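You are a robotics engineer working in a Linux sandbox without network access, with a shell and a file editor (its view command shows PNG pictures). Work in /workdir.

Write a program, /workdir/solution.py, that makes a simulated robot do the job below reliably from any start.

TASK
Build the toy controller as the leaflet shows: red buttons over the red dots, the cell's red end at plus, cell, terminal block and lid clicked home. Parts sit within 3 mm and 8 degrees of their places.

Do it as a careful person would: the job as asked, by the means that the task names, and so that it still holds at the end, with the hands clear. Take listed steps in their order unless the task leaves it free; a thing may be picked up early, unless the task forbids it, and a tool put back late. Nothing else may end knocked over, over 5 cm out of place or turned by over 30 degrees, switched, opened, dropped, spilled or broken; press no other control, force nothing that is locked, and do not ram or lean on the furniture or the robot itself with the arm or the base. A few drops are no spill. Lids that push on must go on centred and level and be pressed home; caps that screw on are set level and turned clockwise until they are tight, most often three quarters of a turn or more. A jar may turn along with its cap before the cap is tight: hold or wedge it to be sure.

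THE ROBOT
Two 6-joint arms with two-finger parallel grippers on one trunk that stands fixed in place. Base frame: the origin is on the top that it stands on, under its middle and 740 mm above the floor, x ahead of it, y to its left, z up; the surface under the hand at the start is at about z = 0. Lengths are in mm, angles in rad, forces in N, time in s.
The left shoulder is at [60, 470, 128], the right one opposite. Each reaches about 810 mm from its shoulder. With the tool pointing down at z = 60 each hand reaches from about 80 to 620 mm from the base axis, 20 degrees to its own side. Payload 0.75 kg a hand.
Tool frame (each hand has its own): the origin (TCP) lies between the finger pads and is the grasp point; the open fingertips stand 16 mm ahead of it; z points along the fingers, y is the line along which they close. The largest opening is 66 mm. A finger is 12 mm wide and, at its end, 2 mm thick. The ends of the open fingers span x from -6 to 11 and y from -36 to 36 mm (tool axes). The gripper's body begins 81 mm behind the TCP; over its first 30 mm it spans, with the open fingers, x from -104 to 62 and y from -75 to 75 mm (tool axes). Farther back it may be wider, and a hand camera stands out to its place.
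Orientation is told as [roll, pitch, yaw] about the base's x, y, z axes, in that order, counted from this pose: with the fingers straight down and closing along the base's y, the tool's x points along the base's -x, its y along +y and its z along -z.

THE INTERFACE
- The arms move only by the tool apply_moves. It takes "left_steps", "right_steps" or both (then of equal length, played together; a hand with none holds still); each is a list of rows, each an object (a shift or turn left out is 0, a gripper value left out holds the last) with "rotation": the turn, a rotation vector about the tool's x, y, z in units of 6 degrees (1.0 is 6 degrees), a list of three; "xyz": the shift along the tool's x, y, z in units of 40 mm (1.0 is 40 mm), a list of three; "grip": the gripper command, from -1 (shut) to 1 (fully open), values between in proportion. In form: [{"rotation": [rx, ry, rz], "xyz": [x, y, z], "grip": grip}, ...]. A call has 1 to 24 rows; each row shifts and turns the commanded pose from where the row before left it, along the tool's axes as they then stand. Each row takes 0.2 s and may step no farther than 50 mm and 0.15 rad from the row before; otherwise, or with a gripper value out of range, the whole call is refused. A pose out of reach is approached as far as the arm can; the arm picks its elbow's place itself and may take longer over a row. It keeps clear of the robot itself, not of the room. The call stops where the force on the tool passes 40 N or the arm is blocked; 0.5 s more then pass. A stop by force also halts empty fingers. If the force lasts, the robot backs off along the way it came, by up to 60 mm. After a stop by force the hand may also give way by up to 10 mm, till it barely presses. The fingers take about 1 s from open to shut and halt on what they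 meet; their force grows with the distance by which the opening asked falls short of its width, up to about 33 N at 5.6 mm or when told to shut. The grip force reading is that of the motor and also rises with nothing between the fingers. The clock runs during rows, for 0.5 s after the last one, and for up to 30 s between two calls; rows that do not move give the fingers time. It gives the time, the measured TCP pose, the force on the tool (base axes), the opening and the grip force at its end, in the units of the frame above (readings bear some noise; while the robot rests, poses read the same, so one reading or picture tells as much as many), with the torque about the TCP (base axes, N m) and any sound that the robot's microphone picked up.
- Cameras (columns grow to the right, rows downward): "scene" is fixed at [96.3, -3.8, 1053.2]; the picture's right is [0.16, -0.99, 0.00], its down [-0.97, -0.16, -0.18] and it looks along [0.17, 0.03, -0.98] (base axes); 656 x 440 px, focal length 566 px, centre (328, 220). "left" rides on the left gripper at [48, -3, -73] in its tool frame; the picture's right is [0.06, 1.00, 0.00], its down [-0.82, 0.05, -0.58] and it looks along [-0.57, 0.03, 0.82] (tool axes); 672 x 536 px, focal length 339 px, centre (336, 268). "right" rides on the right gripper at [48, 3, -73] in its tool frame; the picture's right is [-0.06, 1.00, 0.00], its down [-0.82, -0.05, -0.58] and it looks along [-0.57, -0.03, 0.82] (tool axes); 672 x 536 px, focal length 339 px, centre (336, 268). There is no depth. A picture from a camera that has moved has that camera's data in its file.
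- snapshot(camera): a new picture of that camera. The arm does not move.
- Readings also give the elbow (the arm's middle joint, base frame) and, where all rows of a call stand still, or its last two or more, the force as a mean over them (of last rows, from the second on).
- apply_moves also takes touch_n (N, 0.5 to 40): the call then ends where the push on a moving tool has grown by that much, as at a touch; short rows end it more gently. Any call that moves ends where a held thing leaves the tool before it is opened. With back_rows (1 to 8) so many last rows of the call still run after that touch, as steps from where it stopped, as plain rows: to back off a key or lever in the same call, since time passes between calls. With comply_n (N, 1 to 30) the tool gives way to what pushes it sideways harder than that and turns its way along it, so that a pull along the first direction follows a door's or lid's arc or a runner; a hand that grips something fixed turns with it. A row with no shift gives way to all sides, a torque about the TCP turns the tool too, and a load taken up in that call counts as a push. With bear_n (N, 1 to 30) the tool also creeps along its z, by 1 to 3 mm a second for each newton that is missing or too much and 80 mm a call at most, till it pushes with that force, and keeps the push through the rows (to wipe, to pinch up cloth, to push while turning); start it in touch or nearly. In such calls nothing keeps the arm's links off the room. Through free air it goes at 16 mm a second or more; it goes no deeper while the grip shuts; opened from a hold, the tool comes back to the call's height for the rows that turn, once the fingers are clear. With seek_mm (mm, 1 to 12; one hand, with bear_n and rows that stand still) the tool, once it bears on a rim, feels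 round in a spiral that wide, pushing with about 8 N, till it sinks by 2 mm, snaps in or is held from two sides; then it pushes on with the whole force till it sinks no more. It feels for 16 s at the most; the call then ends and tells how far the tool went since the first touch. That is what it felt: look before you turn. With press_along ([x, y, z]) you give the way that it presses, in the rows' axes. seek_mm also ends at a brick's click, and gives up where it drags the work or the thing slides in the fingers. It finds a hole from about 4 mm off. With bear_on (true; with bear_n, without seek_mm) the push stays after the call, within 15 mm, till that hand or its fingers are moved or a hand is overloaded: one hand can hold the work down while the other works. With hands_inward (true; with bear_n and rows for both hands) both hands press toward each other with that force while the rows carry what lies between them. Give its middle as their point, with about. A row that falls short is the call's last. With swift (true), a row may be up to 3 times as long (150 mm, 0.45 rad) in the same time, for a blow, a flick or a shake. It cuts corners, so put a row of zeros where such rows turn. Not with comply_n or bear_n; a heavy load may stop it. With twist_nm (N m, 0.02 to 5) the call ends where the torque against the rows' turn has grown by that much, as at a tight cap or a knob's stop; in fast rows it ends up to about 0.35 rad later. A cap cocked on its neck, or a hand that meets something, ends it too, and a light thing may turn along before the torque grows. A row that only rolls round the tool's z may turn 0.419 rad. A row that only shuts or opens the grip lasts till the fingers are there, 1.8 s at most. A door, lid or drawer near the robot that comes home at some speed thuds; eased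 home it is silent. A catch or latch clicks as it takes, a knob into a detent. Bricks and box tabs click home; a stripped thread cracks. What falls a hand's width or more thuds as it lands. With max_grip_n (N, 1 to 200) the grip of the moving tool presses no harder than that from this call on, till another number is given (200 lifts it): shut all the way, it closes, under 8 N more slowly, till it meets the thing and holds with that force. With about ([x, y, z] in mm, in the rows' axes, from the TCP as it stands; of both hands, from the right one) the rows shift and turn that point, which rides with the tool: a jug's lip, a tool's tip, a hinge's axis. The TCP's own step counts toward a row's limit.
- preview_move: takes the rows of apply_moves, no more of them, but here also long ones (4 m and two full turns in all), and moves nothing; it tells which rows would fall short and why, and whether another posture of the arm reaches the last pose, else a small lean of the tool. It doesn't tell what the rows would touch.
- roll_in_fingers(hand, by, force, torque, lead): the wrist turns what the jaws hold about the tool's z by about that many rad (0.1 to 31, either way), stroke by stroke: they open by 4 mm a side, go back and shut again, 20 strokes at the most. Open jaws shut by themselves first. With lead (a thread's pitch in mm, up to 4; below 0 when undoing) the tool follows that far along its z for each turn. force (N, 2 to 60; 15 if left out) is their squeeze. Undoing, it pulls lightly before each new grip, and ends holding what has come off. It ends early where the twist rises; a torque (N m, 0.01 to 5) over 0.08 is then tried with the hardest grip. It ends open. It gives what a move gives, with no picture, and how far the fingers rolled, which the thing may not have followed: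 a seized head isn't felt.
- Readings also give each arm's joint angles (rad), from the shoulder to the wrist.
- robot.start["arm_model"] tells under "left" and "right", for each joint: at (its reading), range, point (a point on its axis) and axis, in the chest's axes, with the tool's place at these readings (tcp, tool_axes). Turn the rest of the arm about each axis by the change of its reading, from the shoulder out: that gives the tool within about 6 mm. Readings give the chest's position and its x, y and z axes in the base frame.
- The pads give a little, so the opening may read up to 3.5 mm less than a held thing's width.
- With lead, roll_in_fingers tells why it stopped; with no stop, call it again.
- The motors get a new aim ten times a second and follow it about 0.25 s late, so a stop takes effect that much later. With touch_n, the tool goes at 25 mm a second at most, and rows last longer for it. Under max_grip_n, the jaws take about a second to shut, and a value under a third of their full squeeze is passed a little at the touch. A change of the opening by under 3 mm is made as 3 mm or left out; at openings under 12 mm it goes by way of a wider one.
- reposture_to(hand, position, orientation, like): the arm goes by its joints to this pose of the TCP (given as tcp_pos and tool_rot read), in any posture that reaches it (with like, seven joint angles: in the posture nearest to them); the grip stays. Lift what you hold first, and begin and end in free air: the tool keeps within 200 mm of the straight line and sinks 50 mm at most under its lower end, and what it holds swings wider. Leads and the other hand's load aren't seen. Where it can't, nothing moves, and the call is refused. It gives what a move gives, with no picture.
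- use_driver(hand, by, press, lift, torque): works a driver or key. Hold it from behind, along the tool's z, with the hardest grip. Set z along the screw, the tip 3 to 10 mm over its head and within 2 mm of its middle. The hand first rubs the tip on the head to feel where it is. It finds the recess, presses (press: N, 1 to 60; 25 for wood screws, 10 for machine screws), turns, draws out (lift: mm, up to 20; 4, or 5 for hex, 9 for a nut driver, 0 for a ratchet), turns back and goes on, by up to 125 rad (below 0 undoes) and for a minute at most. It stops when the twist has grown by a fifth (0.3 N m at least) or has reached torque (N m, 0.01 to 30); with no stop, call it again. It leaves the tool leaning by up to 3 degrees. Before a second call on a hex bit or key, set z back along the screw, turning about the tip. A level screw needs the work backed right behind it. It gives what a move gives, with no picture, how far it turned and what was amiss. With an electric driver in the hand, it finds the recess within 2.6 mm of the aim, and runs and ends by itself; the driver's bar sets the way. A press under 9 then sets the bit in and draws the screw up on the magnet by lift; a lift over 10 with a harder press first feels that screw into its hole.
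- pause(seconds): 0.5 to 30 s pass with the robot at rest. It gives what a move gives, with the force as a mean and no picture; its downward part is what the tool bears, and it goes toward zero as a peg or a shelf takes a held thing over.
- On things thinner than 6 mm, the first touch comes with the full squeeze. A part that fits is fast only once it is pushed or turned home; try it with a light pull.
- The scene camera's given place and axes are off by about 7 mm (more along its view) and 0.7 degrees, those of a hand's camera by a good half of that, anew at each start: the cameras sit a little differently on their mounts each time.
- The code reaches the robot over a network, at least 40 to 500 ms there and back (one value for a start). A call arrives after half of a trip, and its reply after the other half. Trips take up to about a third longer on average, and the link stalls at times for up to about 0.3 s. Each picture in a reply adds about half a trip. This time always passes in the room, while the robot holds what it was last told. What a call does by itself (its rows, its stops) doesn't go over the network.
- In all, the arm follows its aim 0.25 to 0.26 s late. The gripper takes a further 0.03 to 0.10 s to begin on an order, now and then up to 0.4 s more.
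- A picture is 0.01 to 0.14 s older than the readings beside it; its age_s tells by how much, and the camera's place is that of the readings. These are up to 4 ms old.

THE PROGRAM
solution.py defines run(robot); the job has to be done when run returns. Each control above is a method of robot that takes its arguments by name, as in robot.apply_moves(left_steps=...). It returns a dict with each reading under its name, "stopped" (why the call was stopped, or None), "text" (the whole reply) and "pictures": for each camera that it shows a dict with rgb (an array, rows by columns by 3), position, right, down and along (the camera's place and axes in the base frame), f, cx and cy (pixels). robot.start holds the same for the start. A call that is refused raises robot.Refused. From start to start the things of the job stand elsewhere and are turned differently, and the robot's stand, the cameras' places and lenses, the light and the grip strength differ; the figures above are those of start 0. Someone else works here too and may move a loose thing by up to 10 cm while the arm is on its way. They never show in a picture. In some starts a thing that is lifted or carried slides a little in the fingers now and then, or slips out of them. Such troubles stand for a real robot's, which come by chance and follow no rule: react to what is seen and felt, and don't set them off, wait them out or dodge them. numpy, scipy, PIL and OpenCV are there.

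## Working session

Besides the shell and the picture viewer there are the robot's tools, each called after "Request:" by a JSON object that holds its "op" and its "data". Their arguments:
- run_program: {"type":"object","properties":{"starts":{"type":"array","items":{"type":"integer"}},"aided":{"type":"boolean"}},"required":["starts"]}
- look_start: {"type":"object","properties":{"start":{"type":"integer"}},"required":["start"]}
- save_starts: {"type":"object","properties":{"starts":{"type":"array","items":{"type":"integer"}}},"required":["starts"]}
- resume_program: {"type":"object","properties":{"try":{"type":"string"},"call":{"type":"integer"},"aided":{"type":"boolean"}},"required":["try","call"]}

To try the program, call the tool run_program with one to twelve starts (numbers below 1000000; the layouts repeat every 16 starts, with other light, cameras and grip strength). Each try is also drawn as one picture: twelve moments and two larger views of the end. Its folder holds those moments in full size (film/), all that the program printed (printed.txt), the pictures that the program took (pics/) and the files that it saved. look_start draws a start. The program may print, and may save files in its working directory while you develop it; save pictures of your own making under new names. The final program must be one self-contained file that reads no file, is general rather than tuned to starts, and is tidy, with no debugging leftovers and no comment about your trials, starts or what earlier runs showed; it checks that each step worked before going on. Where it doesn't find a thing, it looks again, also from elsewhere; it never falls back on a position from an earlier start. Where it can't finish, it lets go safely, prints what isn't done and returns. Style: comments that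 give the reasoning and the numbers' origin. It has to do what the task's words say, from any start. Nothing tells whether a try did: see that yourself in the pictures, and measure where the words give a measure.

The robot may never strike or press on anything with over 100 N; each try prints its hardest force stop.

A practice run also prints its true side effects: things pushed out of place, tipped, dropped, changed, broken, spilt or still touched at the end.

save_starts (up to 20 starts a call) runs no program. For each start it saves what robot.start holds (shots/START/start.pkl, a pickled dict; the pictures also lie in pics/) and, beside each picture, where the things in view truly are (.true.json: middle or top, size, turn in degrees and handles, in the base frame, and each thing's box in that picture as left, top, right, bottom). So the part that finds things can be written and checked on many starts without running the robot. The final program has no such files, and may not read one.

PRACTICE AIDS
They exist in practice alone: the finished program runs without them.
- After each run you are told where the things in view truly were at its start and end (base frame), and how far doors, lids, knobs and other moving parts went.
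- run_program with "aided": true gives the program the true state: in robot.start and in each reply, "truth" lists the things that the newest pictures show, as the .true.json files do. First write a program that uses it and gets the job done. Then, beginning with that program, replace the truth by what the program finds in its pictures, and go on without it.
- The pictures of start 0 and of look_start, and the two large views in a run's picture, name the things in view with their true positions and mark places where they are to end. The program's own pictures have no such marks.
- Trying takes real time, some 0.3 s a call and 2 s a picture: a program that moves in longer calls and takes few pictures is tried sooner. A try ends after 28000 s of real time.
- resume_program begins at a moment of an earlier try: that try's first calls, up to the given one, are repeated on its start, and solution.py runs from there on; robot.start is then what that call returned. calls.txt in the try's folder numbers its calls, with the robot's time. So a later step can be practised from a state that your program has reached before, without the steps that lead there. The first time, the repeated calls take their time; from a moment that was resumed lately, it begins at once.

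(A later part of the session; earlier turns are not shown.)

```bash
cd /workdir; ls; wc -l src/*; ls runs | tail -20
```

```text
D_left.pkl
D_right.pkl
V0.pkl
X.pkl
base_x.py
build.py
colours.pkl
dev
dims.py
ed.py
grid.py
kin.py
lib0.py
lk.sh
mont.py
ortho.py
pics
rc.py
runs
shots
show.sh
slib.py
solution.py
src
src_ctx3
src_ctx4
start0
steps.pkl
t1.py
t10.py
t11.py
t12.py
t13.py
t14.py
t15.py
t16.py
t17.py
t18.py
t19.py
t2.py
t20.py
t21.py
t22.py
t3.py
t30.py
t31.py
t32.py
t33.py
t34.py
t35.py
t36.py
t37.py
t38.py
t39.py
t4.py
t40.py
t41.py
t5.py
t6.out
t6.py
t7.py
t8.py
t9.py
tl.py
v
xlib.py
   131 src/a_geometry.py
   172 src/b_shapes.py
   305 src/c_render.py
   130 src/d_calibration.py
   375 src/e_scene.py
   192 src/f_arm.py
   182 src/g_plan.py
   465 src/h_job.py
  1952 total
012_start0
012_start9
013_start0
013_start1
013_start3
013_start4
013_start8
013_start9
014_start11
015_start0
015_start1
015_start3
015_start4
015_start8
016_start11
016_start14
016_start2
016_start5
016_start6
016_start7
```

```bash
cd /workdir; cat src/a*.py src/b*.py
```

```text
"""Builds the toy controller: cell, terminal block, eight switches, lid, eight key pads.

Everything is reckoned in the frame of the mat: origin on the table under the middle of the
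controller's housing, X to the robot's right, Y away from it, Z up; mm and rad.
"""
import contextlib
import copy
import functools
import itertools

import cv2
import numpy as np
from scipy.spatial import ConvexHull
from scipy.spatial.transform import Rotation


# ----------------------------------------------------------------------------- poses

def rot(vector):
    return Rotation.from_rotvec(vector).as_matrix()


def rotvec(matrix):
    return Rotation.from_matrix(matrix).as_rotvec()


def rx(a):
    c, s = np.cos(a), np.sin(a)
    return np.array([[1, 0, 0], [0, c, -s], [0, s, c]])


def ry(a):
    c, s = np.cos(a), np.sin(a)
    return np.array([[c, 0, s], [0, 1, 0], [-s, 0, c]])


def rz(a):
    c, s = np.cos(a), np.sin(a)
    return np.array([[c, -s, 0], [s, c, 0], [0, 0, 1]])


def pose(place=(0, 0, 0), axes=np.eye(3)):
    result = np.eye(4)
    result[:3, :3], result[:3, 3] = axes, place
    return result


def inverse(T):
    return pose(-T[:3, :3].T @ T[:3, 3], T[:3, :3].T)


def apply(T, points):
    return np.asarray(points) @ T[:3, :3].T + T[:3, 3]


def shifted(T, by):
    return pose(T[:3, 3] + by, T[:3, :3])


def nudged(T, step):
    """T moved by step[:3] and turned about its own origin by step[3:], in the outer axes."""
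    return pose(T[:3, 3] + step[:3], rot(step[3:]) @ T[:3, :3])


def difference(a, b):
    """The step that nudges b onto a."""
    return np.r_[a[:3, 3] - b[:3, 3], rotvec(a[:3, :3] @ b[:3, :3].T)]


def norm(vector, axis=-1):
    return np.linalg.norm(vector, axis=axis)


def unit(vector):
    return vector / norm(vector)[..., None]


UP = np.array([0, 0, 1.0])
DEG = np.pi / 180


# ----------------------------------------------------------------------------- the arms' build

# Shoulders, link lengths and joint ranges are those of robot.start["arm_model"]. The left arm
# counts its three roll joints the other way round; here both are counted like the right one.
SHOULDER = {"left": np.array([60, 470, 128.0]), "right": np.array([60, -470, 128.0])}
JOINT_SIGN = {"left": np.array([-1, 1, 1, -1, 1, -1]), "right": np.ones(6)}
UPPER_ARM, FOREARM, HAND = np.array([59.55, 0, 300]), 300.0, 199.8
# The elbow is straight at 0.2 rad and the wrist at 0; both are kept bent. The waist stops short of
# the camera post between the shoulders.
JOINT_LOW = np.array([-1.5, -1.75, 0.42, -3.0, 0.15, -3.0])
JOINT_HIGH = np.array([1.5, 1.17, 3.05, 3.0, 2.14, 3.0])
FINGERS_DOWN = np.diag([-1.0, 1, -1])


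def chain(side, q):
    """The tool's pose in the robot's frame, with each joint's axis and a point on it."""
    shoulder, waist = SHOULDER[side], rz(q[0])
    upper = waist @ ry(q[1])
    elbow, fore = shoulder + upper @ UPPER_ARM, upper @ ry(q[2])
    wrist, rolled = elbow + FOREARM * fore[:, 2], fore @ rz(q[3])
    tool = rolled @ ry(q[4]) @ rz(q[5])
    axes = np.array([UP, waist[:, 1], waist[:, 1], fore[:, 2], rolled[:, 1], tool[:, 2]])
    return pose(wrist + HAND * tool[:, 2], tool), axes, np.array([shoulder] * 2 + [elbow] + [wrist] * 3)


def solve_joints(side, T):
    """Elbow-up joint angles for tool poses (..., 4, 4) in the robot's frame; NaN out of reach."""
    x, y, z = np.moveaxis(T[..., :3, 3] - HAND * T[..., :3, 2] - SHOULDER[side], -1, 0)
    waist, out = np.arctan2(y, x), np.hypot(x, y)
    upper, crank = norm(UPPER_ARM), np.arctan2(UPPER_ARM[0], UPPER_ARM[2])
    cosine = (out ** 2 + z ** 2 - upper ** 2 - FOREARM ** 2) / (2 * upper * FOREARM)
    bend = np.arccos(np.where(abs(cosine) <= 1, cosine, np.nan))
    lift = np.arctan2(out, z) - np.arctan2(FOREARM * np.sin(bend), upper + FOREARM * np.cos(bend))
    cw, sw, ce, se = np.cos(waist), np.sin(waist), np.cos(lift + bend), np.sin(lift + bend)
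    fore = np.stack([np.stack([cw * ce, sw * ce, -se], -1), np.stack([-sw, cw, 0 * cw], -1),
                     np.stack([cw * se, sw * se, ce], -1)], -2)
    M = fore @ T[..., :3, :3]
    return np.stack([waist, lift - crank, bend + crank, np.arctan2(M[..., 1, 2], M[..., 0, 2]),
                     np.arccos(np.clip(M[..., 2, 2], -1, 1)), np.arctan2(M[..., 2, 1], -M[..., 2, 0])], -1)


def joint_loads(side, q):
    """Rough torque of the arm's own weight on each joint (N m), for links of 0.8, 0.7 and 0.9 kg."""
    tool, axes, at = chain(side, q)
    loads = np.zeros(6)
    for middle, mass, n in (((at[1] + at[2]) / 2, 0.8, 2), ((at[2] + at[3]) / 2, 0.7, 3),
                            (at[3] + 90 * tool[:3, 2], 0.9, 6)):
        lever = (middle - at[:n]) / 1000
        loads[:n] += 9.81 * mass * (axes[:n, 1] * lever[:, 0] - axes[:n, 0] * lever[:, 1])
    return loads


# ----------------------------------------------------------------------------- shapes
# A shape is a list of flat faces (corners, outward normal, material). All sizes below were
# measured by matching renderings to hand-camera pictures, with the mat's grid as the scale.

def span(half, middle=0):
    return middle - half, middle + half


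def hull(material, points):
    points, faces = np.array(points, float), []
    for plane in np.unique(ConvexHull(points).equations.round(5) + 0.0, axis=0):
        corners = points[abs(points @ plane[:3] + plane[3]) < 5e-3]
        spokes = corners - corners.mean(0)
        order = np.argsort(np.arctan2(spokes @ np.cross(plane[:3], spokes[0]), spokes @ spokes[0]))
        faces.append((corners[order], plane[:3], material))
    return faces


def block(material, xs, ys, zs):
    return hull(material, list(itertools.product(xs, ys, zs)))


def ring(middle, radius, axis, n):
    t = np.arange(n) * 2 * np.pi / n
    return np.array(middle) + np.roll(np.c_[0 * t, radius * np.cos(t), radius * np.sin(t)], axis, 1)


def rod(material, middle, radius, axis, ends, n=20):
    return hull(material, np.vstack([ring(middle + np.eye(3)[axis] * end, radius, axis, n) for end in ends]))


def spot(material, middle, radius, axis, sign=1, n=10):
    """A round mark on a face whose normal is +-axis."""
    return [(ring(middle, radius, axis, n)[::sign], sign * np.eye(3)[axis], material)]


def moved(faces, T):
    return [(apply(T, corners), T[:3, :3] @ normal, material) for corners, normal, material in faces]


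def socket(half_x, half_y, wall, bottom, top, lead, drop):
    """Four wooden walls round an opening, whose mouth widens by `lead` over its last `drop` mm."""
    faces = []
    for k in range(4):
        along, inner = (half_x + wall, half_y) if k % 2 == 0 else (half_y + wall, half_x)
        section = [(inner, bottom), (inner + wall, bottom), (inner + wall, top), (inner + lead, top),
                   (inner, top - drop)]
        side = hull("wood", [(x, y, z) for x in span(along) for y, z in section])
        faces += moved(side, pose(axes=rz(k * np.pi / 2)))
    return faces


class Model:
    """A shape made ready for rendering. Faces of one material and direction share one shade."""

    def __init__(self, faces):
        most = max(len(face[0]) for face in faces)
        self.faces = faces
        self.corners = np.array([np.vstack([c] + [c[-1:]] * (most - len(c))) for c, _, _ in faces])
        self.points = np.unique(self.corners.reshape(-1, 3).round(2), axis=0)
        self.normals = np.array([normal for _, normal, _ in faces])
        self.offsets = (self.normals * self.corners[:, 0]).sum(1)
        keys = [(material, *np.round(normal * 2.2).astype(int)) for _, normal, material in faces]
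        shades = list(dict.fromkeys(keys))
        self.shade = np.array([shades.index(key) + 1 for key in keys])
        self.materials = [None] + [key[0] for key in shades]


MAT_TOP, FLOOR, POCKET_TOP, WALL_TOP = 11.0, 14.0, 20.0, 38.0
MAT_X, MAT_Y = span(340), (-80, 220)
GRID_PITCH = 20.0
# The eight arms of the two crosses, left cross first; each frame's x points away from its cross.
ARMS_OF_CROSSES = [pose([x, 0, 0], rz(k * np.pi / 2)) for x in (-58, 58) for k in range(4)]
DOTS = np.array([apply(arm, [30, 0, FLOOR]) for arm in ARMS_OF_CROSSES])
STANDS = [pose([165 + 45 * k, y, 0]) for y in (-15, 55) for k in range(4)]


def housing_faces():
    faces = moved(socket(11.25, 5.8, 2.15, FLOOR, 19, 1, 1.6), pose([0, 24, 0]))
    for arm, dot in zip(ARMS_OF_CROSSES, DOTS):
        faces += moved(socket(14.25, 5.25, 2.15, FLOOR, POCKET_TOP, 1, 1.6), arm @ pose([23, 0, 0]))
        faces += spot("red", dot + 0.3 * UP, 3.05, 2, n=16)
    for s, colour in ((-1, "black"), (1, "red")):
        faces += block("wood", span(27.8), span(1, -24 + 8.4 * s), (FLOOR, 21))
        faces += block(colour, (28.4 * s, 37.7 * s), span(6.9, -24), (FLOOR, 24.8))
        contact = [(25.8, FLOOR), (28.4, FLOOR), (28.4, 24.8), (26.6, 24.8), (25.8, 23.6)]
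        faces += hull("metal", [(s * x, y, z) for y in span(6.9, -24) for x, z in contact])
    for xs, ys in ((span(3.5, 33.2), span(1, -24)), (span(1, 33.2), span(3.5, -24)),
                   (span(3.3, -33.2), span(1.6, -21.6))):
        faces += block("white", xs, ys, (24, 25))
    return faces


def stand_faces():
    return socket(5.55, 2.6, 4, MAT_TOP, 20.5, 0.9, 1.6)


def mat_faces():
    """The mat with what is fixed to it: pad stands, the cell's rest, the stops round the housing."""
    faces = [(corners, normal, None if normal[2] > 0.5 else material)
             for corners, normal, material in block("wood", MAT_X, MAT_Y, (0, MAT_TOP))]
    for stand in STANDS:
        faces += moved(stand_faces(), stand)
    for s in (-1, 1):
        faces += block("wood", span(20, -255), span(1.6, 165 + 7.5 * s), (MAT_TOP, 14))
        for t in (-1, 1):
            faces += block("wood", (86 * s, 110.5 * s), (48.3 * t, 56.5 * t), (MAT_TOP, 20))
            faces += block("wood", (102.3 * s, 110.5 * s), (34 * t, 56.5 * t), (MAT_TOP, 20))
    return faces


def wall_faces():
    """The housing's walls, which tint what lies behind them."""
    return socket(99, 45, 3, MAT_TOP, WALL_TOP, 0, 1)


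# Each part's frame is in the middle of its body, z up and x along its length as it is fitted.
def switch_faces():
    faces = block("black", span(13.9), span(4.85), span(7.9))
    faces += block("red", span(2.45, 7), span(2.2), (7, 10.5))
    for x in (-5, 1.5, 8):
        faces += block("metal", span(1.7, x), span(5.15), (-7.5, -3.6))
    for s in (-1, 1):
        faces += spot("brass", (11, 4.9 * s, 5), 1.6, 1, s) + spot("brass", (-11, 4.9 * s, -5), 1.6, 1, s)
    return faces


def terminal_faces():
    """Screws on top; the wire holes face -y, toward the wires in the housing."""
    faces = block("green", span(10.9), span(5.4), span(7.4))
    for x in (-7.5, -2.5, 2.5, 7.5):
        faces += block("steel", span(1.55, x), (-5.6, -5), (-2.2, 2))
        faces += spot("steel", (x, 0, 7.5), 2.1, 2)
    return faces


def pad_faces():
    return block("wood", span(11), span(6.5), span(4)) + block("wood", span(5), span(2), (-16, -3))


def cell_faces():
    faces = rod("blue", (0, 0, 0), 7.05, 0, (-24.7, 14.8)) + rod("red", (0, 0, 0), 7.05, 0, (14.8, 24.7))
    return faces + spot("metal", (-24.9, 0, 0), 5.6, 0, -1, 16)


def lid_faces():
    """The knob and the collars of the slots; the plate is see-through. z = 0 is the plate's top."""
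    faces = rod("white", (0, 0, 0), 10.9, 2, (0, 14.5), 24)
    for arm in ARMS_OF_CROSSES:
        faces += moved(socket(2.33, 5.35, 2.15, 0, 2.2, 1.2, 1.6), arm @ pose([30, 0, 0]))
    return faces


def finger_section(z):
    """(least x, greatest x, thickness) of a finger at the tool's z: it widens behind its tip."""
    back = TIP - z
    return -1.5 - 0.18 * back, 8.5 + 0.26 * back, 2 + 0.3 * back


def finger_faces(opening, length):
    faces = []
    for s in (-1, 1):
        sections = [(z, *finger_section(z)) for z in (TIP, TIP - length)]
        faces += hull("black", [(x, s * (opening / 2 + t), z) for z, x0, x1, thick in sections
                                for x in (x0, x1) for t in (0, thick)])
    return faces


TIP, TIP_MIDDLE, WIDE_OPEN = 15.8, 3.5, 66.0
HOUSING, FIXTURES, WALLS = Model(housing_faces()), Model(housing_faces() + mat_faces()), Model(wall_faces())
```

```bash
cd /workdir; cat src/c*.py src/d*.py
```

```text
# ----------------------------------------------------------------------------- pictures and rendering

FOCAL, CENTRE, SIZE = 339.0, np.array([336.0, 268.0]), (672, 536)     # the hand cameras' lens


MAT_COLOUR = np.array([70, 85, 100], np.float32)      # pictures are balanced to give the mat this colour


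class View:
    """A hand picture in balanced colours, with the camera's pose and the pixels that can be trusted."""

    def __init__(self, camera, rgb, usable):
        self.camera, self.rgb, self.usable = camera, rgb, usable

    def likeness(self):
        """For each material, how much each pixel looks like it (-1 to 1), by its log colour ratios."""
        light = np.log(blur(self.rgb, 0.7) + 6)
        level, a, b = light[..., 1], light[..., 0] - light[..., 1], light[..., 2] - light[..., 1]

        def all_of(*terms):
            return np.clip(np.min(terms, 0), -1, 1)

        # The mat lies at (a, b) = (-0.17, 0.15), the table at (0.05, -0.05), black plastic between.
        sheen = all_of((0.065 - np.hypot(a + 0.045, b - 0.055)) / 0.025, (4.75 - level) / 0.15)
        green = all_of((-0.38 - a) / 0.12, (-0.08 - b) / 0.1)
        bright = np.clip((level - 4.7) / 0.4, 0, 1)
        red = all_of((a - 0.4) / 0.2, (b + 0.3) / 0.1)
        halo = all_of(np.zeros_like(a), grow(red > 0, 3) - 1.0, -red)       # round a button, red bleeds into black
        return {"red": red, "blue": all_of((b - 0.33) / 0.1),
                "green": green, "steel": -green,
                "wood": all_of((0.07 * bright - 0.11 - b) / 0.04, (b + 0.45) / 0.05, (0.13 - abs(a - 0.01)) / 0.04),
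                "black": np.max([sheen, halo, all_of((3.7 - level) / 0.35, (0.3 - abs(a)) / 0.1)], 0),
                "white": all_of((level - 4.95) / 0.1, (0.1 - abs(a)) / 0.03, (0.1 - abs(b - 0.04)) / 0.03),
                "cloth": all_of((-0.42 - b) / 0.1, (a + 0.2) / 0.1)}

    def fixtures(self):
        """Shades and 1/depth of the mat and all that is fixed to it."""
        shades, nearness = render(FIXTURES, inverse(self.camera))
        return shades, np.maximum(nearness, render(WALLS, inverse(self.camera))[1])

    def shows(self, points):
        """Which of these points lie in the trusted part of the picture, not behind something fixed."""
        pixels, depths = project(self.camera, points), apply(inverse(self.camera), points)[..., 2]
        u, v = np.moveaxis(np.clip(pixels, 0, np.array(SIZE) - 1).astype(int), -1, 0)
        inside = ((pixels > 2) & (pixels < np.array(SIZE) - 2)).all(-1)
        return inside & self.usable[v, u] & (self.fixtures[1][v, u] * (depths - 3) < 1)

    def without(self, *things):
        """The same view, not trusted where these (model, pose) pairs stand in it."""
        usable = self.usable
        for model, where in things:
            usable = usable & ~grow(silhouette(model, where, self.camera), 2)
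        view = copy.copy(self)
        view.usable = usable
        return view


def blur(image, sigma):
    return cv2.GaussianBlur(image, (0, 0), sigma, borderType=cv2.BORDER_REPLICATE) if sigma else image


def grow(mask, by):
    return cv2.dilate(mask.astype(np.uint8), np.ones((2 * by + 1,) * 2, np.uint8)) > 0


def rays(pixels):
    return np.c_[(np.asarray(pixels) - CENTRE) / FOCAL, np.ones(len(pixels))]


def project(camera, points):
    local = apply(inverse(camera), points)
    return local[..., :2] / np.maximum(local[..., 2:], 1e-3) * FOCAL + CENTRE


def on_plane(camera, pixels, height):
    """Where these pixels' rays meet a level plane (very far off for rays that don't go down)."""
    directions = rays(pixels) @ camera[:3, :3].T
    return camera[:3, 3] + directions * ((height - camera[2, 3]) / np.minimum(directions[:, 2:], -1e-3))


def render(model, M, window=(0, 0, *SIZE), scale=1.0):
    """Shade number and 1/depth over a window of the picture, for the model at M in the camera's frame."""
    x0, y0, x1, y1 = window
    X, Y = ((((np.arange(round((b - a) * scale)) + 0.5) / scale + a - c) / FOCAL).astype(np.float32)
            for a, b, c in ((x0, x1, CENTRE[0]), (y0, y1, CENTRE[1])))
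    shades, nearness = np.zeros((len(Y), len(X)), np.uint8), np.zeros((len(Y), len(X)), np.float32)
    corners, normals = apply(M, model.corners), model.normals @ M[:3, :3].T
    offsets = model.offsets + normals @ M[:3, 3]
    front = np.nonzero((offsets < -1e-3) & (corners[..., 2].min(1) > 3))[0]
    corners, planes = corners[front], (normals[front] / offsets[front, None]).astype(np.float32)
    flat = corners[..., :2] / corners[..., 2:]
    columns = np.searchsorted(X, [flat[..., 0].min(1), flat[..., 0].max(1)])
    rows = np.searchsorted(Y, [flat[..., 1].min(1), flat[..., 1].max(1)])
    # Each edge bounds its face from the left or from the right; `cuts` is where, row by row.
    edges = np.cross(np.roll(corners, -1, 1), corners)
    slope = np.where(abs(edges[..., :1]) < 1e-6, 1e-6, edges[..., :1])
    cuts = -(edges[..., 1:2] * Y + edges[..., 2:] + 1e-3) / slope
    lefts, rights = np.where(slope > 0, cuts, -9).max(1), np.where(slope < 0, cuts, 9).min(1)
    for i in np.nonzero((columns[1] > columns[0]) & (rows[1] > rows[0]))[0]:
        u, v = slice(*columns[:, i]), slice(*rows[:, i])
        near = planes[i, 0] * X[u] + (planes[i, 1] * Y[v, None] + planes[i, 2])
        seen = (X[u] >= lefts[i, v, None]) & (X[u] <= rights[i, v, None]) & (near > nearness[v, u])
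        np.copyto(nearness[v, u], near, where=seen)
        shades[v, u][seen] = model.shade[front[i]]
    return shades, nearness


def silhouette(model, where, camera):
    return render(model, inverse(camera) @ where)[0] > 0


def window_round(camera, points, margin):
    local = apply(inverse(camera), points)
    pixels = project(camera, points)[local[:, 2] > 3]
    if not len(pixels):
        return None
    low, high = np.maximum(pixels.min(0) - margin, 0), np.minimum(pixels.max(0) + margin, SIZE)
    return (*low.astype(int), *high.astype(int)) if (high - low).min() > margin + 2 else None


def crop(image, window):
    return image[window[1]:window[3], window[0]:window[2]]


def imitate(model, where, view, soften):
    """Paints the model as the view's camera would see it, to be compared with the real picture.

    Nothing is assumed about the light: each shade gets the colour that suits the picture best, and
    the background is carried in from round the outline. Both pictures are blurred by `soften`.
    """
    window = window_round(view.camera, apply(where, model.points), 8 + 3 * soften)
    if window is None:
        return None
    shades, nearness = render(model, inverse(view.camera) @ where, window, 3)
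    nearness = nearness[1::3, 1::3]
    hidden = (nearness > 0) & (crop(view.fixtures[1], window) * (1 - 3 * nearness) > nearness)
    real, usable = crop(view.rgb, window), crop(view.usable, window) & ~hidden
    present = np.nonzero(np.bincount(shades.ravel())[1:])[0] + 1
    if not len(present):
        return None
    sigma = np.hypot(0.7, soften)       # 0.7 px is the cameras' own blur
    cover = [cv2.resize((shades == k).view(np.uint8) * np.uint8(255), real.shape[1::-1],
                        interpolation=cv2.INTER_AREA).astype(np.float32) / 255 for k in present]
    outside = ((blur(sum(cover), 0.6 * sigma + 0.4) < 0.03) & usable).astype(np.float32)
    cover = np.stack([blur(c, sigma) for c in cover], -1)
    solid = cover.sum(-1)
    used = (solid > 0.02) & (blur(usable.astype(np.float32), sigma) > 0.97)
    if used.sum() < 30:
        return None
    known = np.dstack([real * outside[..., None], outside])
    known = blur(known, 2.5) + 0.02 * cv2.blur(known, (25, 25))
    background = known[..., :3] / (known[..., 3:] + 1e-9)
    behind = (1 - solid)[..., None] * background
    real = blur(real, soften)
    A, wanted, weight = cover[used], (real - behind)[used], np.ones(used.sum(), np.float32)
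    for _ in range(2):
        weighted = A * weight[:, None]
        colours = np.linalg.solve(weighted.T @ A + 0.3 * np.eye(len(present)),
                                  weighted.T @ wanted + 0.3 * wanted.sum(0) / A.sum()).astype(np.float32)
        misfit = ((wanted - A @ colours) ** 2).sum(1)
        weight = 1 / (1 + misfit / (4 * np.median(misfit) + 1))
    # The facets that stand for a round side have no edges in the real picture.
    materials = np.array(model.materials)[present]
    smooth = np.max([cover[..., materials == material].sum(-1) for material in ("blue", "red", "white")], 0) > 0.97
    return dict(real=real, painted=cover @ colours + behind, background=background, used=used, window=window,
                nearness=nearness, smooth=smooth)


def pull_of_view(model, where, view, soften):
    """Normal equations for the nudge of the model that makes its painting more like the picture."""
    shown = imitate(model, where, view, soften)
    if shown is None:
        return np.zeros((6, 6)), np.zeros(6)
    reach = 2 * int(2 * np.hypot(1, soften)) + 1
    nearness = cv2.dilate(shown["nearness"], np.ones((reach, reach), np.uint8))
    gx, gy = (cv2.Sobel(shown["painted"], -1, a, 1 - a, ksize=1) / 2 for a in (1, 0))
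    contrast = (gx * gx + gy * gy).sum(-1)
    edge = shown["used"] & ~shown["smooth"] & (nearness > 0) & (contrast > 0.5)
    if edge.sum() < 10:
        return np.zeros((6, 6)), np.zeros(6)
    ray = rays(np.argwhere(edge)[:, ::-1] + 0.5 + shown["window"][:2])
    near, axes = nearness[edge][:, None], view.camera[:3, :3]
    lever = apply(view.camera, ray / near) - where[:3, 3]
    J = 0
    for k, gradient in enumerate((gx, gy)):
        flow = (axes[:, k] - ray[:, k:k + 1] * axes[:, 2]) * FOCAL * near
        J = J - gradient[edge][..., None] * np.c_[flow, np.cross(lever, flow)][:, None]
    error = (shown["real"] - shown["painted"])[edge]
    misfit = (error ** 2).sum(1)
    # Glare, shadows and stray things count little; neighbouring pixels are not independent.
    weight = 1 / (np.median(misfit) + 0.05 * contrast[edge] + 2 + misfit / 3) / (6 + 6 * soften ** 2)
    J = J.reshape(-1, 6)
    weighted = J.T * np.repeat(weight, 3)
    return weighted @ J, weighted @ error.ravel()


def fit(model, where, views, doubt, softens=(2, 2, 1, 1, 0, 0), axes=np.eye(3)):
    """Refines a model's pose on the views. `doubt` is how far it may shift and turn along these axes."""
    expected, both = where, np.kron(np.eye(2), axes)
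    prior = both / np.array(doubt, float) ** 2 @ both.T
    for soften in softens:
        H, g = prior.copy(), prior @ difference(expected, where)
        for view in views:
            more_H, more_g = pull_of_view(model, where, view, soften)
            H, g = H + more_H, g + more_g
        # The colours adapt to a misplaced model and so damp each step; 1.25 makes up for it.
        where = nudged(where, 1.25 * np.linalg.solve(H, g))
    return where


# ----------------------------------------------------------------------------- the mat's grid

def line_points(rgb, where):
    """Sub-pixel points on thin bright lines, with the lines' normals."""
    light = blur(np.log(rgb.sum(2) + 18), 1.3)
    gx, gy = cv2.Sobel(light, -1, 1, 0, ksize=1) / 2, cv2.Sobel(light, -1, 0, 1, ksize=1) / 2
    xx, yy = cv2.Sobel(light, -1, 2, 0, ksize=1), cv2.Sobel(light, -1, 0, 2, ksize=1)
    xy = cv2.Sobel(gx, -1, 0, 1, ksize=1) / 2
    strength = np.maximum(np.hypot((xx - yy) / 2, xy) - (xx + yy) / 2, 0)
    angle = np.arctan2(blur(-2 * xy * strength, 3), blur((yy - xx) * strength, 3)) / 2
    nx, ny = np.cos(angle), np.sin(angle)
    curve = xx * nx * nx + 2 * xy * nx * ny + yy * ny * ny
    peak = -(gx * nx + gy * ny) / np.minimum(curve, -1e-6)
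    found = (curve < -0.007) & (abs(peak) < 0.55) & where
    _, labels, stats, _ = cv2.connectedComponentsWithStats(found.view(np.uint8))
    found &= stats[labels, cv2.CC_STAT_AREA] >= 12
    normals = np.c_[nx[found], ny[found]]
    return np.argwhere(found)[:, ::-1] + 0.5 + peak[found][:, None] * normals, normals


def settle_on_grid(camera, ray, family, widths):
    """Moves the camera till the rays meet the nearest grid lines. Gives pose, misses (px), information."""
    across, n = np.eye(3)[family], np.arange(len(ray))
    for width in widths:
        direction = ray @ camera[:3, :3].T
        depth = (MAT_TOP - camera[2, 3]) / direction[:, 2]
        lever = direction * depth[:, None]
        miss = (lever[n, family] + camera[family, 3] + GRID_PITCH / 2) % GRID_PITCH - GRID_PITCH / 2
        slope = across - np.outer(direction[n, family] / direction[:, 2], UP)
        to_pixels = FOCAL / depth / norm((slope @ camera[:3, :3])[:, :2])
        J, miss = np.c_[slope, np.cross(lever, slope)] * to_pixels[:, None], miss * to_pixels
        weighted = J.T / (1 + (miss / width) ** 2) ** 2
        H = weighted @ J + np.diag([0.1] * 3 + [1e3] * 3)
        camera = nudged(camera, -np.linalg.solve(H, weighted @ miss))
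    return camera, miss, H


def grid_guesses(camera, ray, planes):
    """Camera poses that suit the grid, for a reading that may be several degrees off."""
    for lean in itertools.product(np.arange(-3, 4) * 0.03, repeat=2):
        axes = rot([*lean, 0]) @ camera[:3, :3]
        normal = planes @ axes.T
        axes = rz(-np.angle(np.exp(4j * np.arctan2(normal[:, 1], normal[:, 0])).sum()) / 4) @ axes
        normal, direction = planes @ axes.T, ray @ axes.T
        family = (abs(normal[:, 1]) > abs(normal[:, 0])).astype(int)
        # At the right height the lines of each family fall in step with the grid's pitch.
        heights = (camera[2, 3] - MAT_TOP) * np.exp(np.linspace(-0.15, 0.15, 31))
        turns = np.outer(heights, direction[np.arange(len(ray)), family] / -direction[:, 2]) / GRID_PITCH
        sums = np.array([np.exp(2j * np.pi * turns[:, family == k]).sum(1) for k in (0, 1)])
        best = np.argmax(abs(sums).sum(0))
        place = -np.angle(sums[:, best]) / (2 * np.pi) * GRID_PITCH
        place += np.round((camera[:2, 3] - place) / GRID_PITCH) * GRID_PITCH
        yield abs(sums[:, best]).sum(), pose([*place, heights[best] + MAT_TOP], axes)


def camera_from_grid(rgb, on_mat, camera, rough):
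    """The camera's true pose (but for whole squares) and its covariance, or None."""
    pixels, normals = line_points(rgb, on_mat)
    near = norm(on_plane(camera, pixels, MAT_TOP) - camera[:3, 3]) < 2.5 * (camera[2, 3] - MAT_TOP)
    ray, normals = rays(pixels[near]), normals[near]
    if len(ray) < 200:
        return None
    planes = np.cross(ray, np.c_[-normals[:, 1], normals[:, 0], np.zeros(len(ray))])
    guesses = [camera]
    if rough:
        few = slice(None, None, len(ray) // 300 + 1)
        guesses = [g for _, g in sorted(grid_guesses(camera, ray[few], planes[few]), key=lambda g: -g[0])[:4]]
    results = []
    for guess in guesses:
        normal = planes @ guess[:3, :3].T
        family = (abs(normal[:, 1]) > abs(normal[:, 0])).astype(int)
        results.append(settle_on_grid(guess, ray, family, (8, 5, 3, 2, 1, 0.7, 0.5, 0.5)))
    camera, miss, H = max(results, key=lambda result: (abs(result[1]) < 0.8).sum())
    if (abs(miss) < 0.8).mean() < 0.8:
        return None
    # Points along one line share their errors, so each counts as good to 1.5 px only.
    return camera, np.linalg.inv(H) * 1.5 ** 2


def bare_mat(rgb, usable, camera, slack):
    """Pixels that show the blue mat: the bluest wide stretch where the mat should be."""
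    coarse = np.argwhere(np.ones((SIZE[1] // 4, SIZE[0] // 4)))[:, ::-1] * 4 + 2
    x, y, _ = on_plane(camera, coarse, MAT_TOP).T
    inside = (abs(x) < MAT_X[1] + slack) & (y > MAT_Y[0] - slack) & (y < MAT_Y[1] + slack)
    inside = np.kron(inside.reshape(SIZE[1] // 4, -1), np.ones((4, 4), bool)) & usable
    light = np.log(blur(rgb, 2) + 4)
    blue, green = light[..., 2] - light[..., 0], light[..., 2] - light[..., 1]
    if inside.sum() < 3000:
        return np.zeros_like(usable)
    bluest = inside & (blue + green > np.percentile((blue + green)[inside], 80))
    return inside & (abs(blue - np.median(blue[bluest])) < 0.14) & (abs(green - np.median(green[bluest])) < 0.08)


# ----------------------------------------------------------------------------- calibration

# The hand cameras' nominal places on the tools, as the start's readings give them.
NOMINAL_EYE = {"left": pose([47.78, -2.59, -73.84], Rotation.from_matrix(
                   [[0.0607, -0.8166, -0.574], [0.9982, 0.0498, 0.0346], [0.0003, -0.5751, 0.8181]]).as_matrix()),
               "right": pose([47.68, 2.74, -73.41], Rotation.from_matrix(
                   [[-0.0589, -0.8167, -0.574], [0.9983, -0.0483, -0.0337], [-0.0002, -0.575, 0.8181]]).as_matrix())}
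# The robot faces the mat from about 290 mm; the pictures settle where it really stands.
NOMINAL_BASE = pose([-40, -290, 0], rz(np.pi / 2))


def cross_matrix(v):
    return np.cross(np.eye(3), v)


def fingertip_shift(rgb, eye):
    """How far the open fingertips lie from where the camera at `eye` expects them (tool axes)."""
    light = np.log(blur(rgb.sum(2), 1) + 12)
    ends = []
    for s in (-1, 1):
        def corner(back, side, thick):
            section = finger_section(TIP - back)
            return section[side], s * (WIDE_OPEN / 2 + thick * section[2]), TIP - back
        # The three edges that form each fingertip's outline.
        ends += [(corner(0, 0, 0), corner(0, 1, 0)), (corner(0, 0, 0), corner(20, 0, 0)),
                 (corner(0, 1, 1), corner(20, 1, 1))]
    ends = np.repeat(np.array(ends), 8, 0)
    points = ends[:, 0] + np.tile(np.linspace(0.15, 0.85, 8), 6)[:, None] * (ends[:, 1] - ends[:, 0])
    across = (project(eye, ends[:, 1]) - project(eye, ends[:, 0]))[:, ::-1] * [1, -1]
    core = project(eye, points * [0, 1.05, 0] + [TIP_MIDDLE, 0, TIP - 10])
    outward = across * (np.sign(((project(eye, points) - core) * across).sum(1)) / norm(across))[:, None]

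    def sample(pixels):
        return cv2.remap(light, (pixels - 0.5).astype(np.float32), None, cv2.INTER_LINEAR)

    best = np.zeros(3)
    for step, n in ((0.8, 15), (0.2, 6), (0.05, 5)):
        shifts = best + step * np.array(list(itertools.product(range(-n, n + 1), repeat=3)))
        pixels, gap = project(eye, points + shifts[:, None]), outward * max(1, 2 * step)
        best = shifts[np.argmax(np.tanh((sample(pixels + gap) - sample(pixels - gap)) / 0.6).sum(1))]
    return best


class Calibration:
    """Where a tool and its camera truly are for given joint readings, learnt from all its pictures.

    The unknowns are the joints' zeros, their give per N m, the base's pose and the camera's mount.
    """
    SPREAD = np.r_[0.006, 0.01, 0.01, 0.05, 0.05, 0.05, [0.001] * 3, [0.005] * 3,
                   60, 30, 4, 0.01, 0.01, 0.06, 0.4, 0.4, 0.6, [0.007] * 3]
    READING_NOISE = 0.0007

    def __init__(self, side):
        self.side, self.sightings = side, []
        self.mount = NOMINAL_EYE[side]
        self.set(np.zeros(24))
        self.covariance = np.diag(self.SPREAD ** 2)

    def set(self, errors):
        self.errors = errors
        self.base = nudged(NOMINAL_BASE, errors[12:18])
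        self.eye = nudged(np.eye(4), errors[18:]) @ self.mount

    def joint_errors(self, q):
        return self.errors[:6] + self.errors[6:12] * joint_loads(self.side, q)

    def tool(self, q):
        return self.base @ chain(self.side, q + self.joint_errors(q))[0]

    def rough_joints(self, tools):
        """Readings for many tool poses at once, leaving out the slight give of the joints."""
        return solve_joints(self.side, inverse(self.base) @ tools) - self.errors[:6]

    def joints(self, tool):
        q = self.rough_joints(tool)
        return q - self.errors[6:12] * joint_loads(self.side, q)

    def linearised(self, q):
        """The camera's pose, and the nudge that each unknown gives it."""
        loads = joint_loads(self.side, q)
        tool, axes, at = chain(self.side, q + self.errors[:6] + self.errors[6:12] * loads)
        tool, axes, at = self.base @ tool, axes @ self.base[:3, :3].T, apply(self.base, at)
        camera = tool @ self.eye
        by_joints = np.vstack([np.cross(axes, camera[:3, 3] - at).T, axes.T])
        by_base, by_mount = np.eye(6), np.eye(6)
        by_base[:3, 3:] = -cross_matrix(camera[:3, 3] - self.base[:3, 3])
        by_mount[:3, 3:] = -cross_matrix(self.eye[:3, 3])
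        return camera, np.hstack([by_joints, by_joints * loads, by_base, np.kron(np.eye(2), tool[:3, :3]) @ by_mount])

    def predict(self, q):
        """The camera's pose and how uncertain its place is (mm)."""
        camera, J = self.linearised(q)
        return camera, np.sqrt(np.trace(J[:3] @ self.covariance @ J[:3].T))

    def weighed(self, q, camera, covariance):
        """The pose between a sighted one and the predicted one. A small patch of grid leaves much open."""
        expected, J = self.linearised(q)
        spread = self.READING_NOISE ** 2 * J[:, :6] @ J[:, :6].T + np.diag([0.3] * 3 + [0.0015] * 3) ** 2
        return nudged(expected, spread @ np.linalg.solve(spread + covariance, difference(camera, expected)))

    def learn(self, q, camera, covariance):
        self.sightings.append((q, camera, covariance + np.diag([0.1] * 3 + [0.0004] * 3) ** 2))
        early = len(self.sightings) < 8
        for _ in range(4 if early else 1):
            H = np.diag(self.SPREAD ** -2)
            g = -H @ self.errors
            for q, camera, covariance in self.sightings:
                expected, J = self.linearised(q)
                weight = np.linalg.inv(covariance + self.READING_NOISE ** 2 * J[:, :6] @ J[:, :6].T)
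                miss = difference(camera, expected)
                if not early:       # a stray sighting must not spoil the rest
                    weight = weight / (1 + miss @ weight @ miss / 60)
                H, g = H + J.T @ weight @ J, g + J.T @ weight @ miss
            self.covariance = np.linalg.inv(H)
            self.set(self.errors + self.covariance @ g)


def squares_off(rgb, camera):
    """By how many whole squares the camera is misplaced, going by the housing's red dots."""
    red = (rgb[..., 0] > 1.55 * rgb[..., 1]) & (rgb[..., 0] > 1.4 * rgb[..., 2]) & (rgb[..., 0] > 50)
    _, _, stats, middles = cv2.connectedComponentsWithStats(red.view(np.uint8))
    middles = middles[1:][stats[1:, cv2.CC_STAT_AREA] >= 8]
    if len(middles) < 4:
        return None
    gaps = (DOTS[:, None] - on_plane(camera, middles + 0.5, FLOOR)).reshape(-1, 3)
    squares = np.round(gaps / GRID_PITCH) * GRID_PITCH + 0.0
    shifts, votes = np.unique(squares[norm(gaps - squares) < 2], axis=0, return_counts=True)
    return shifts[np.argmax(votes)] if len(votes) and votes.max() >= 4 else None
```

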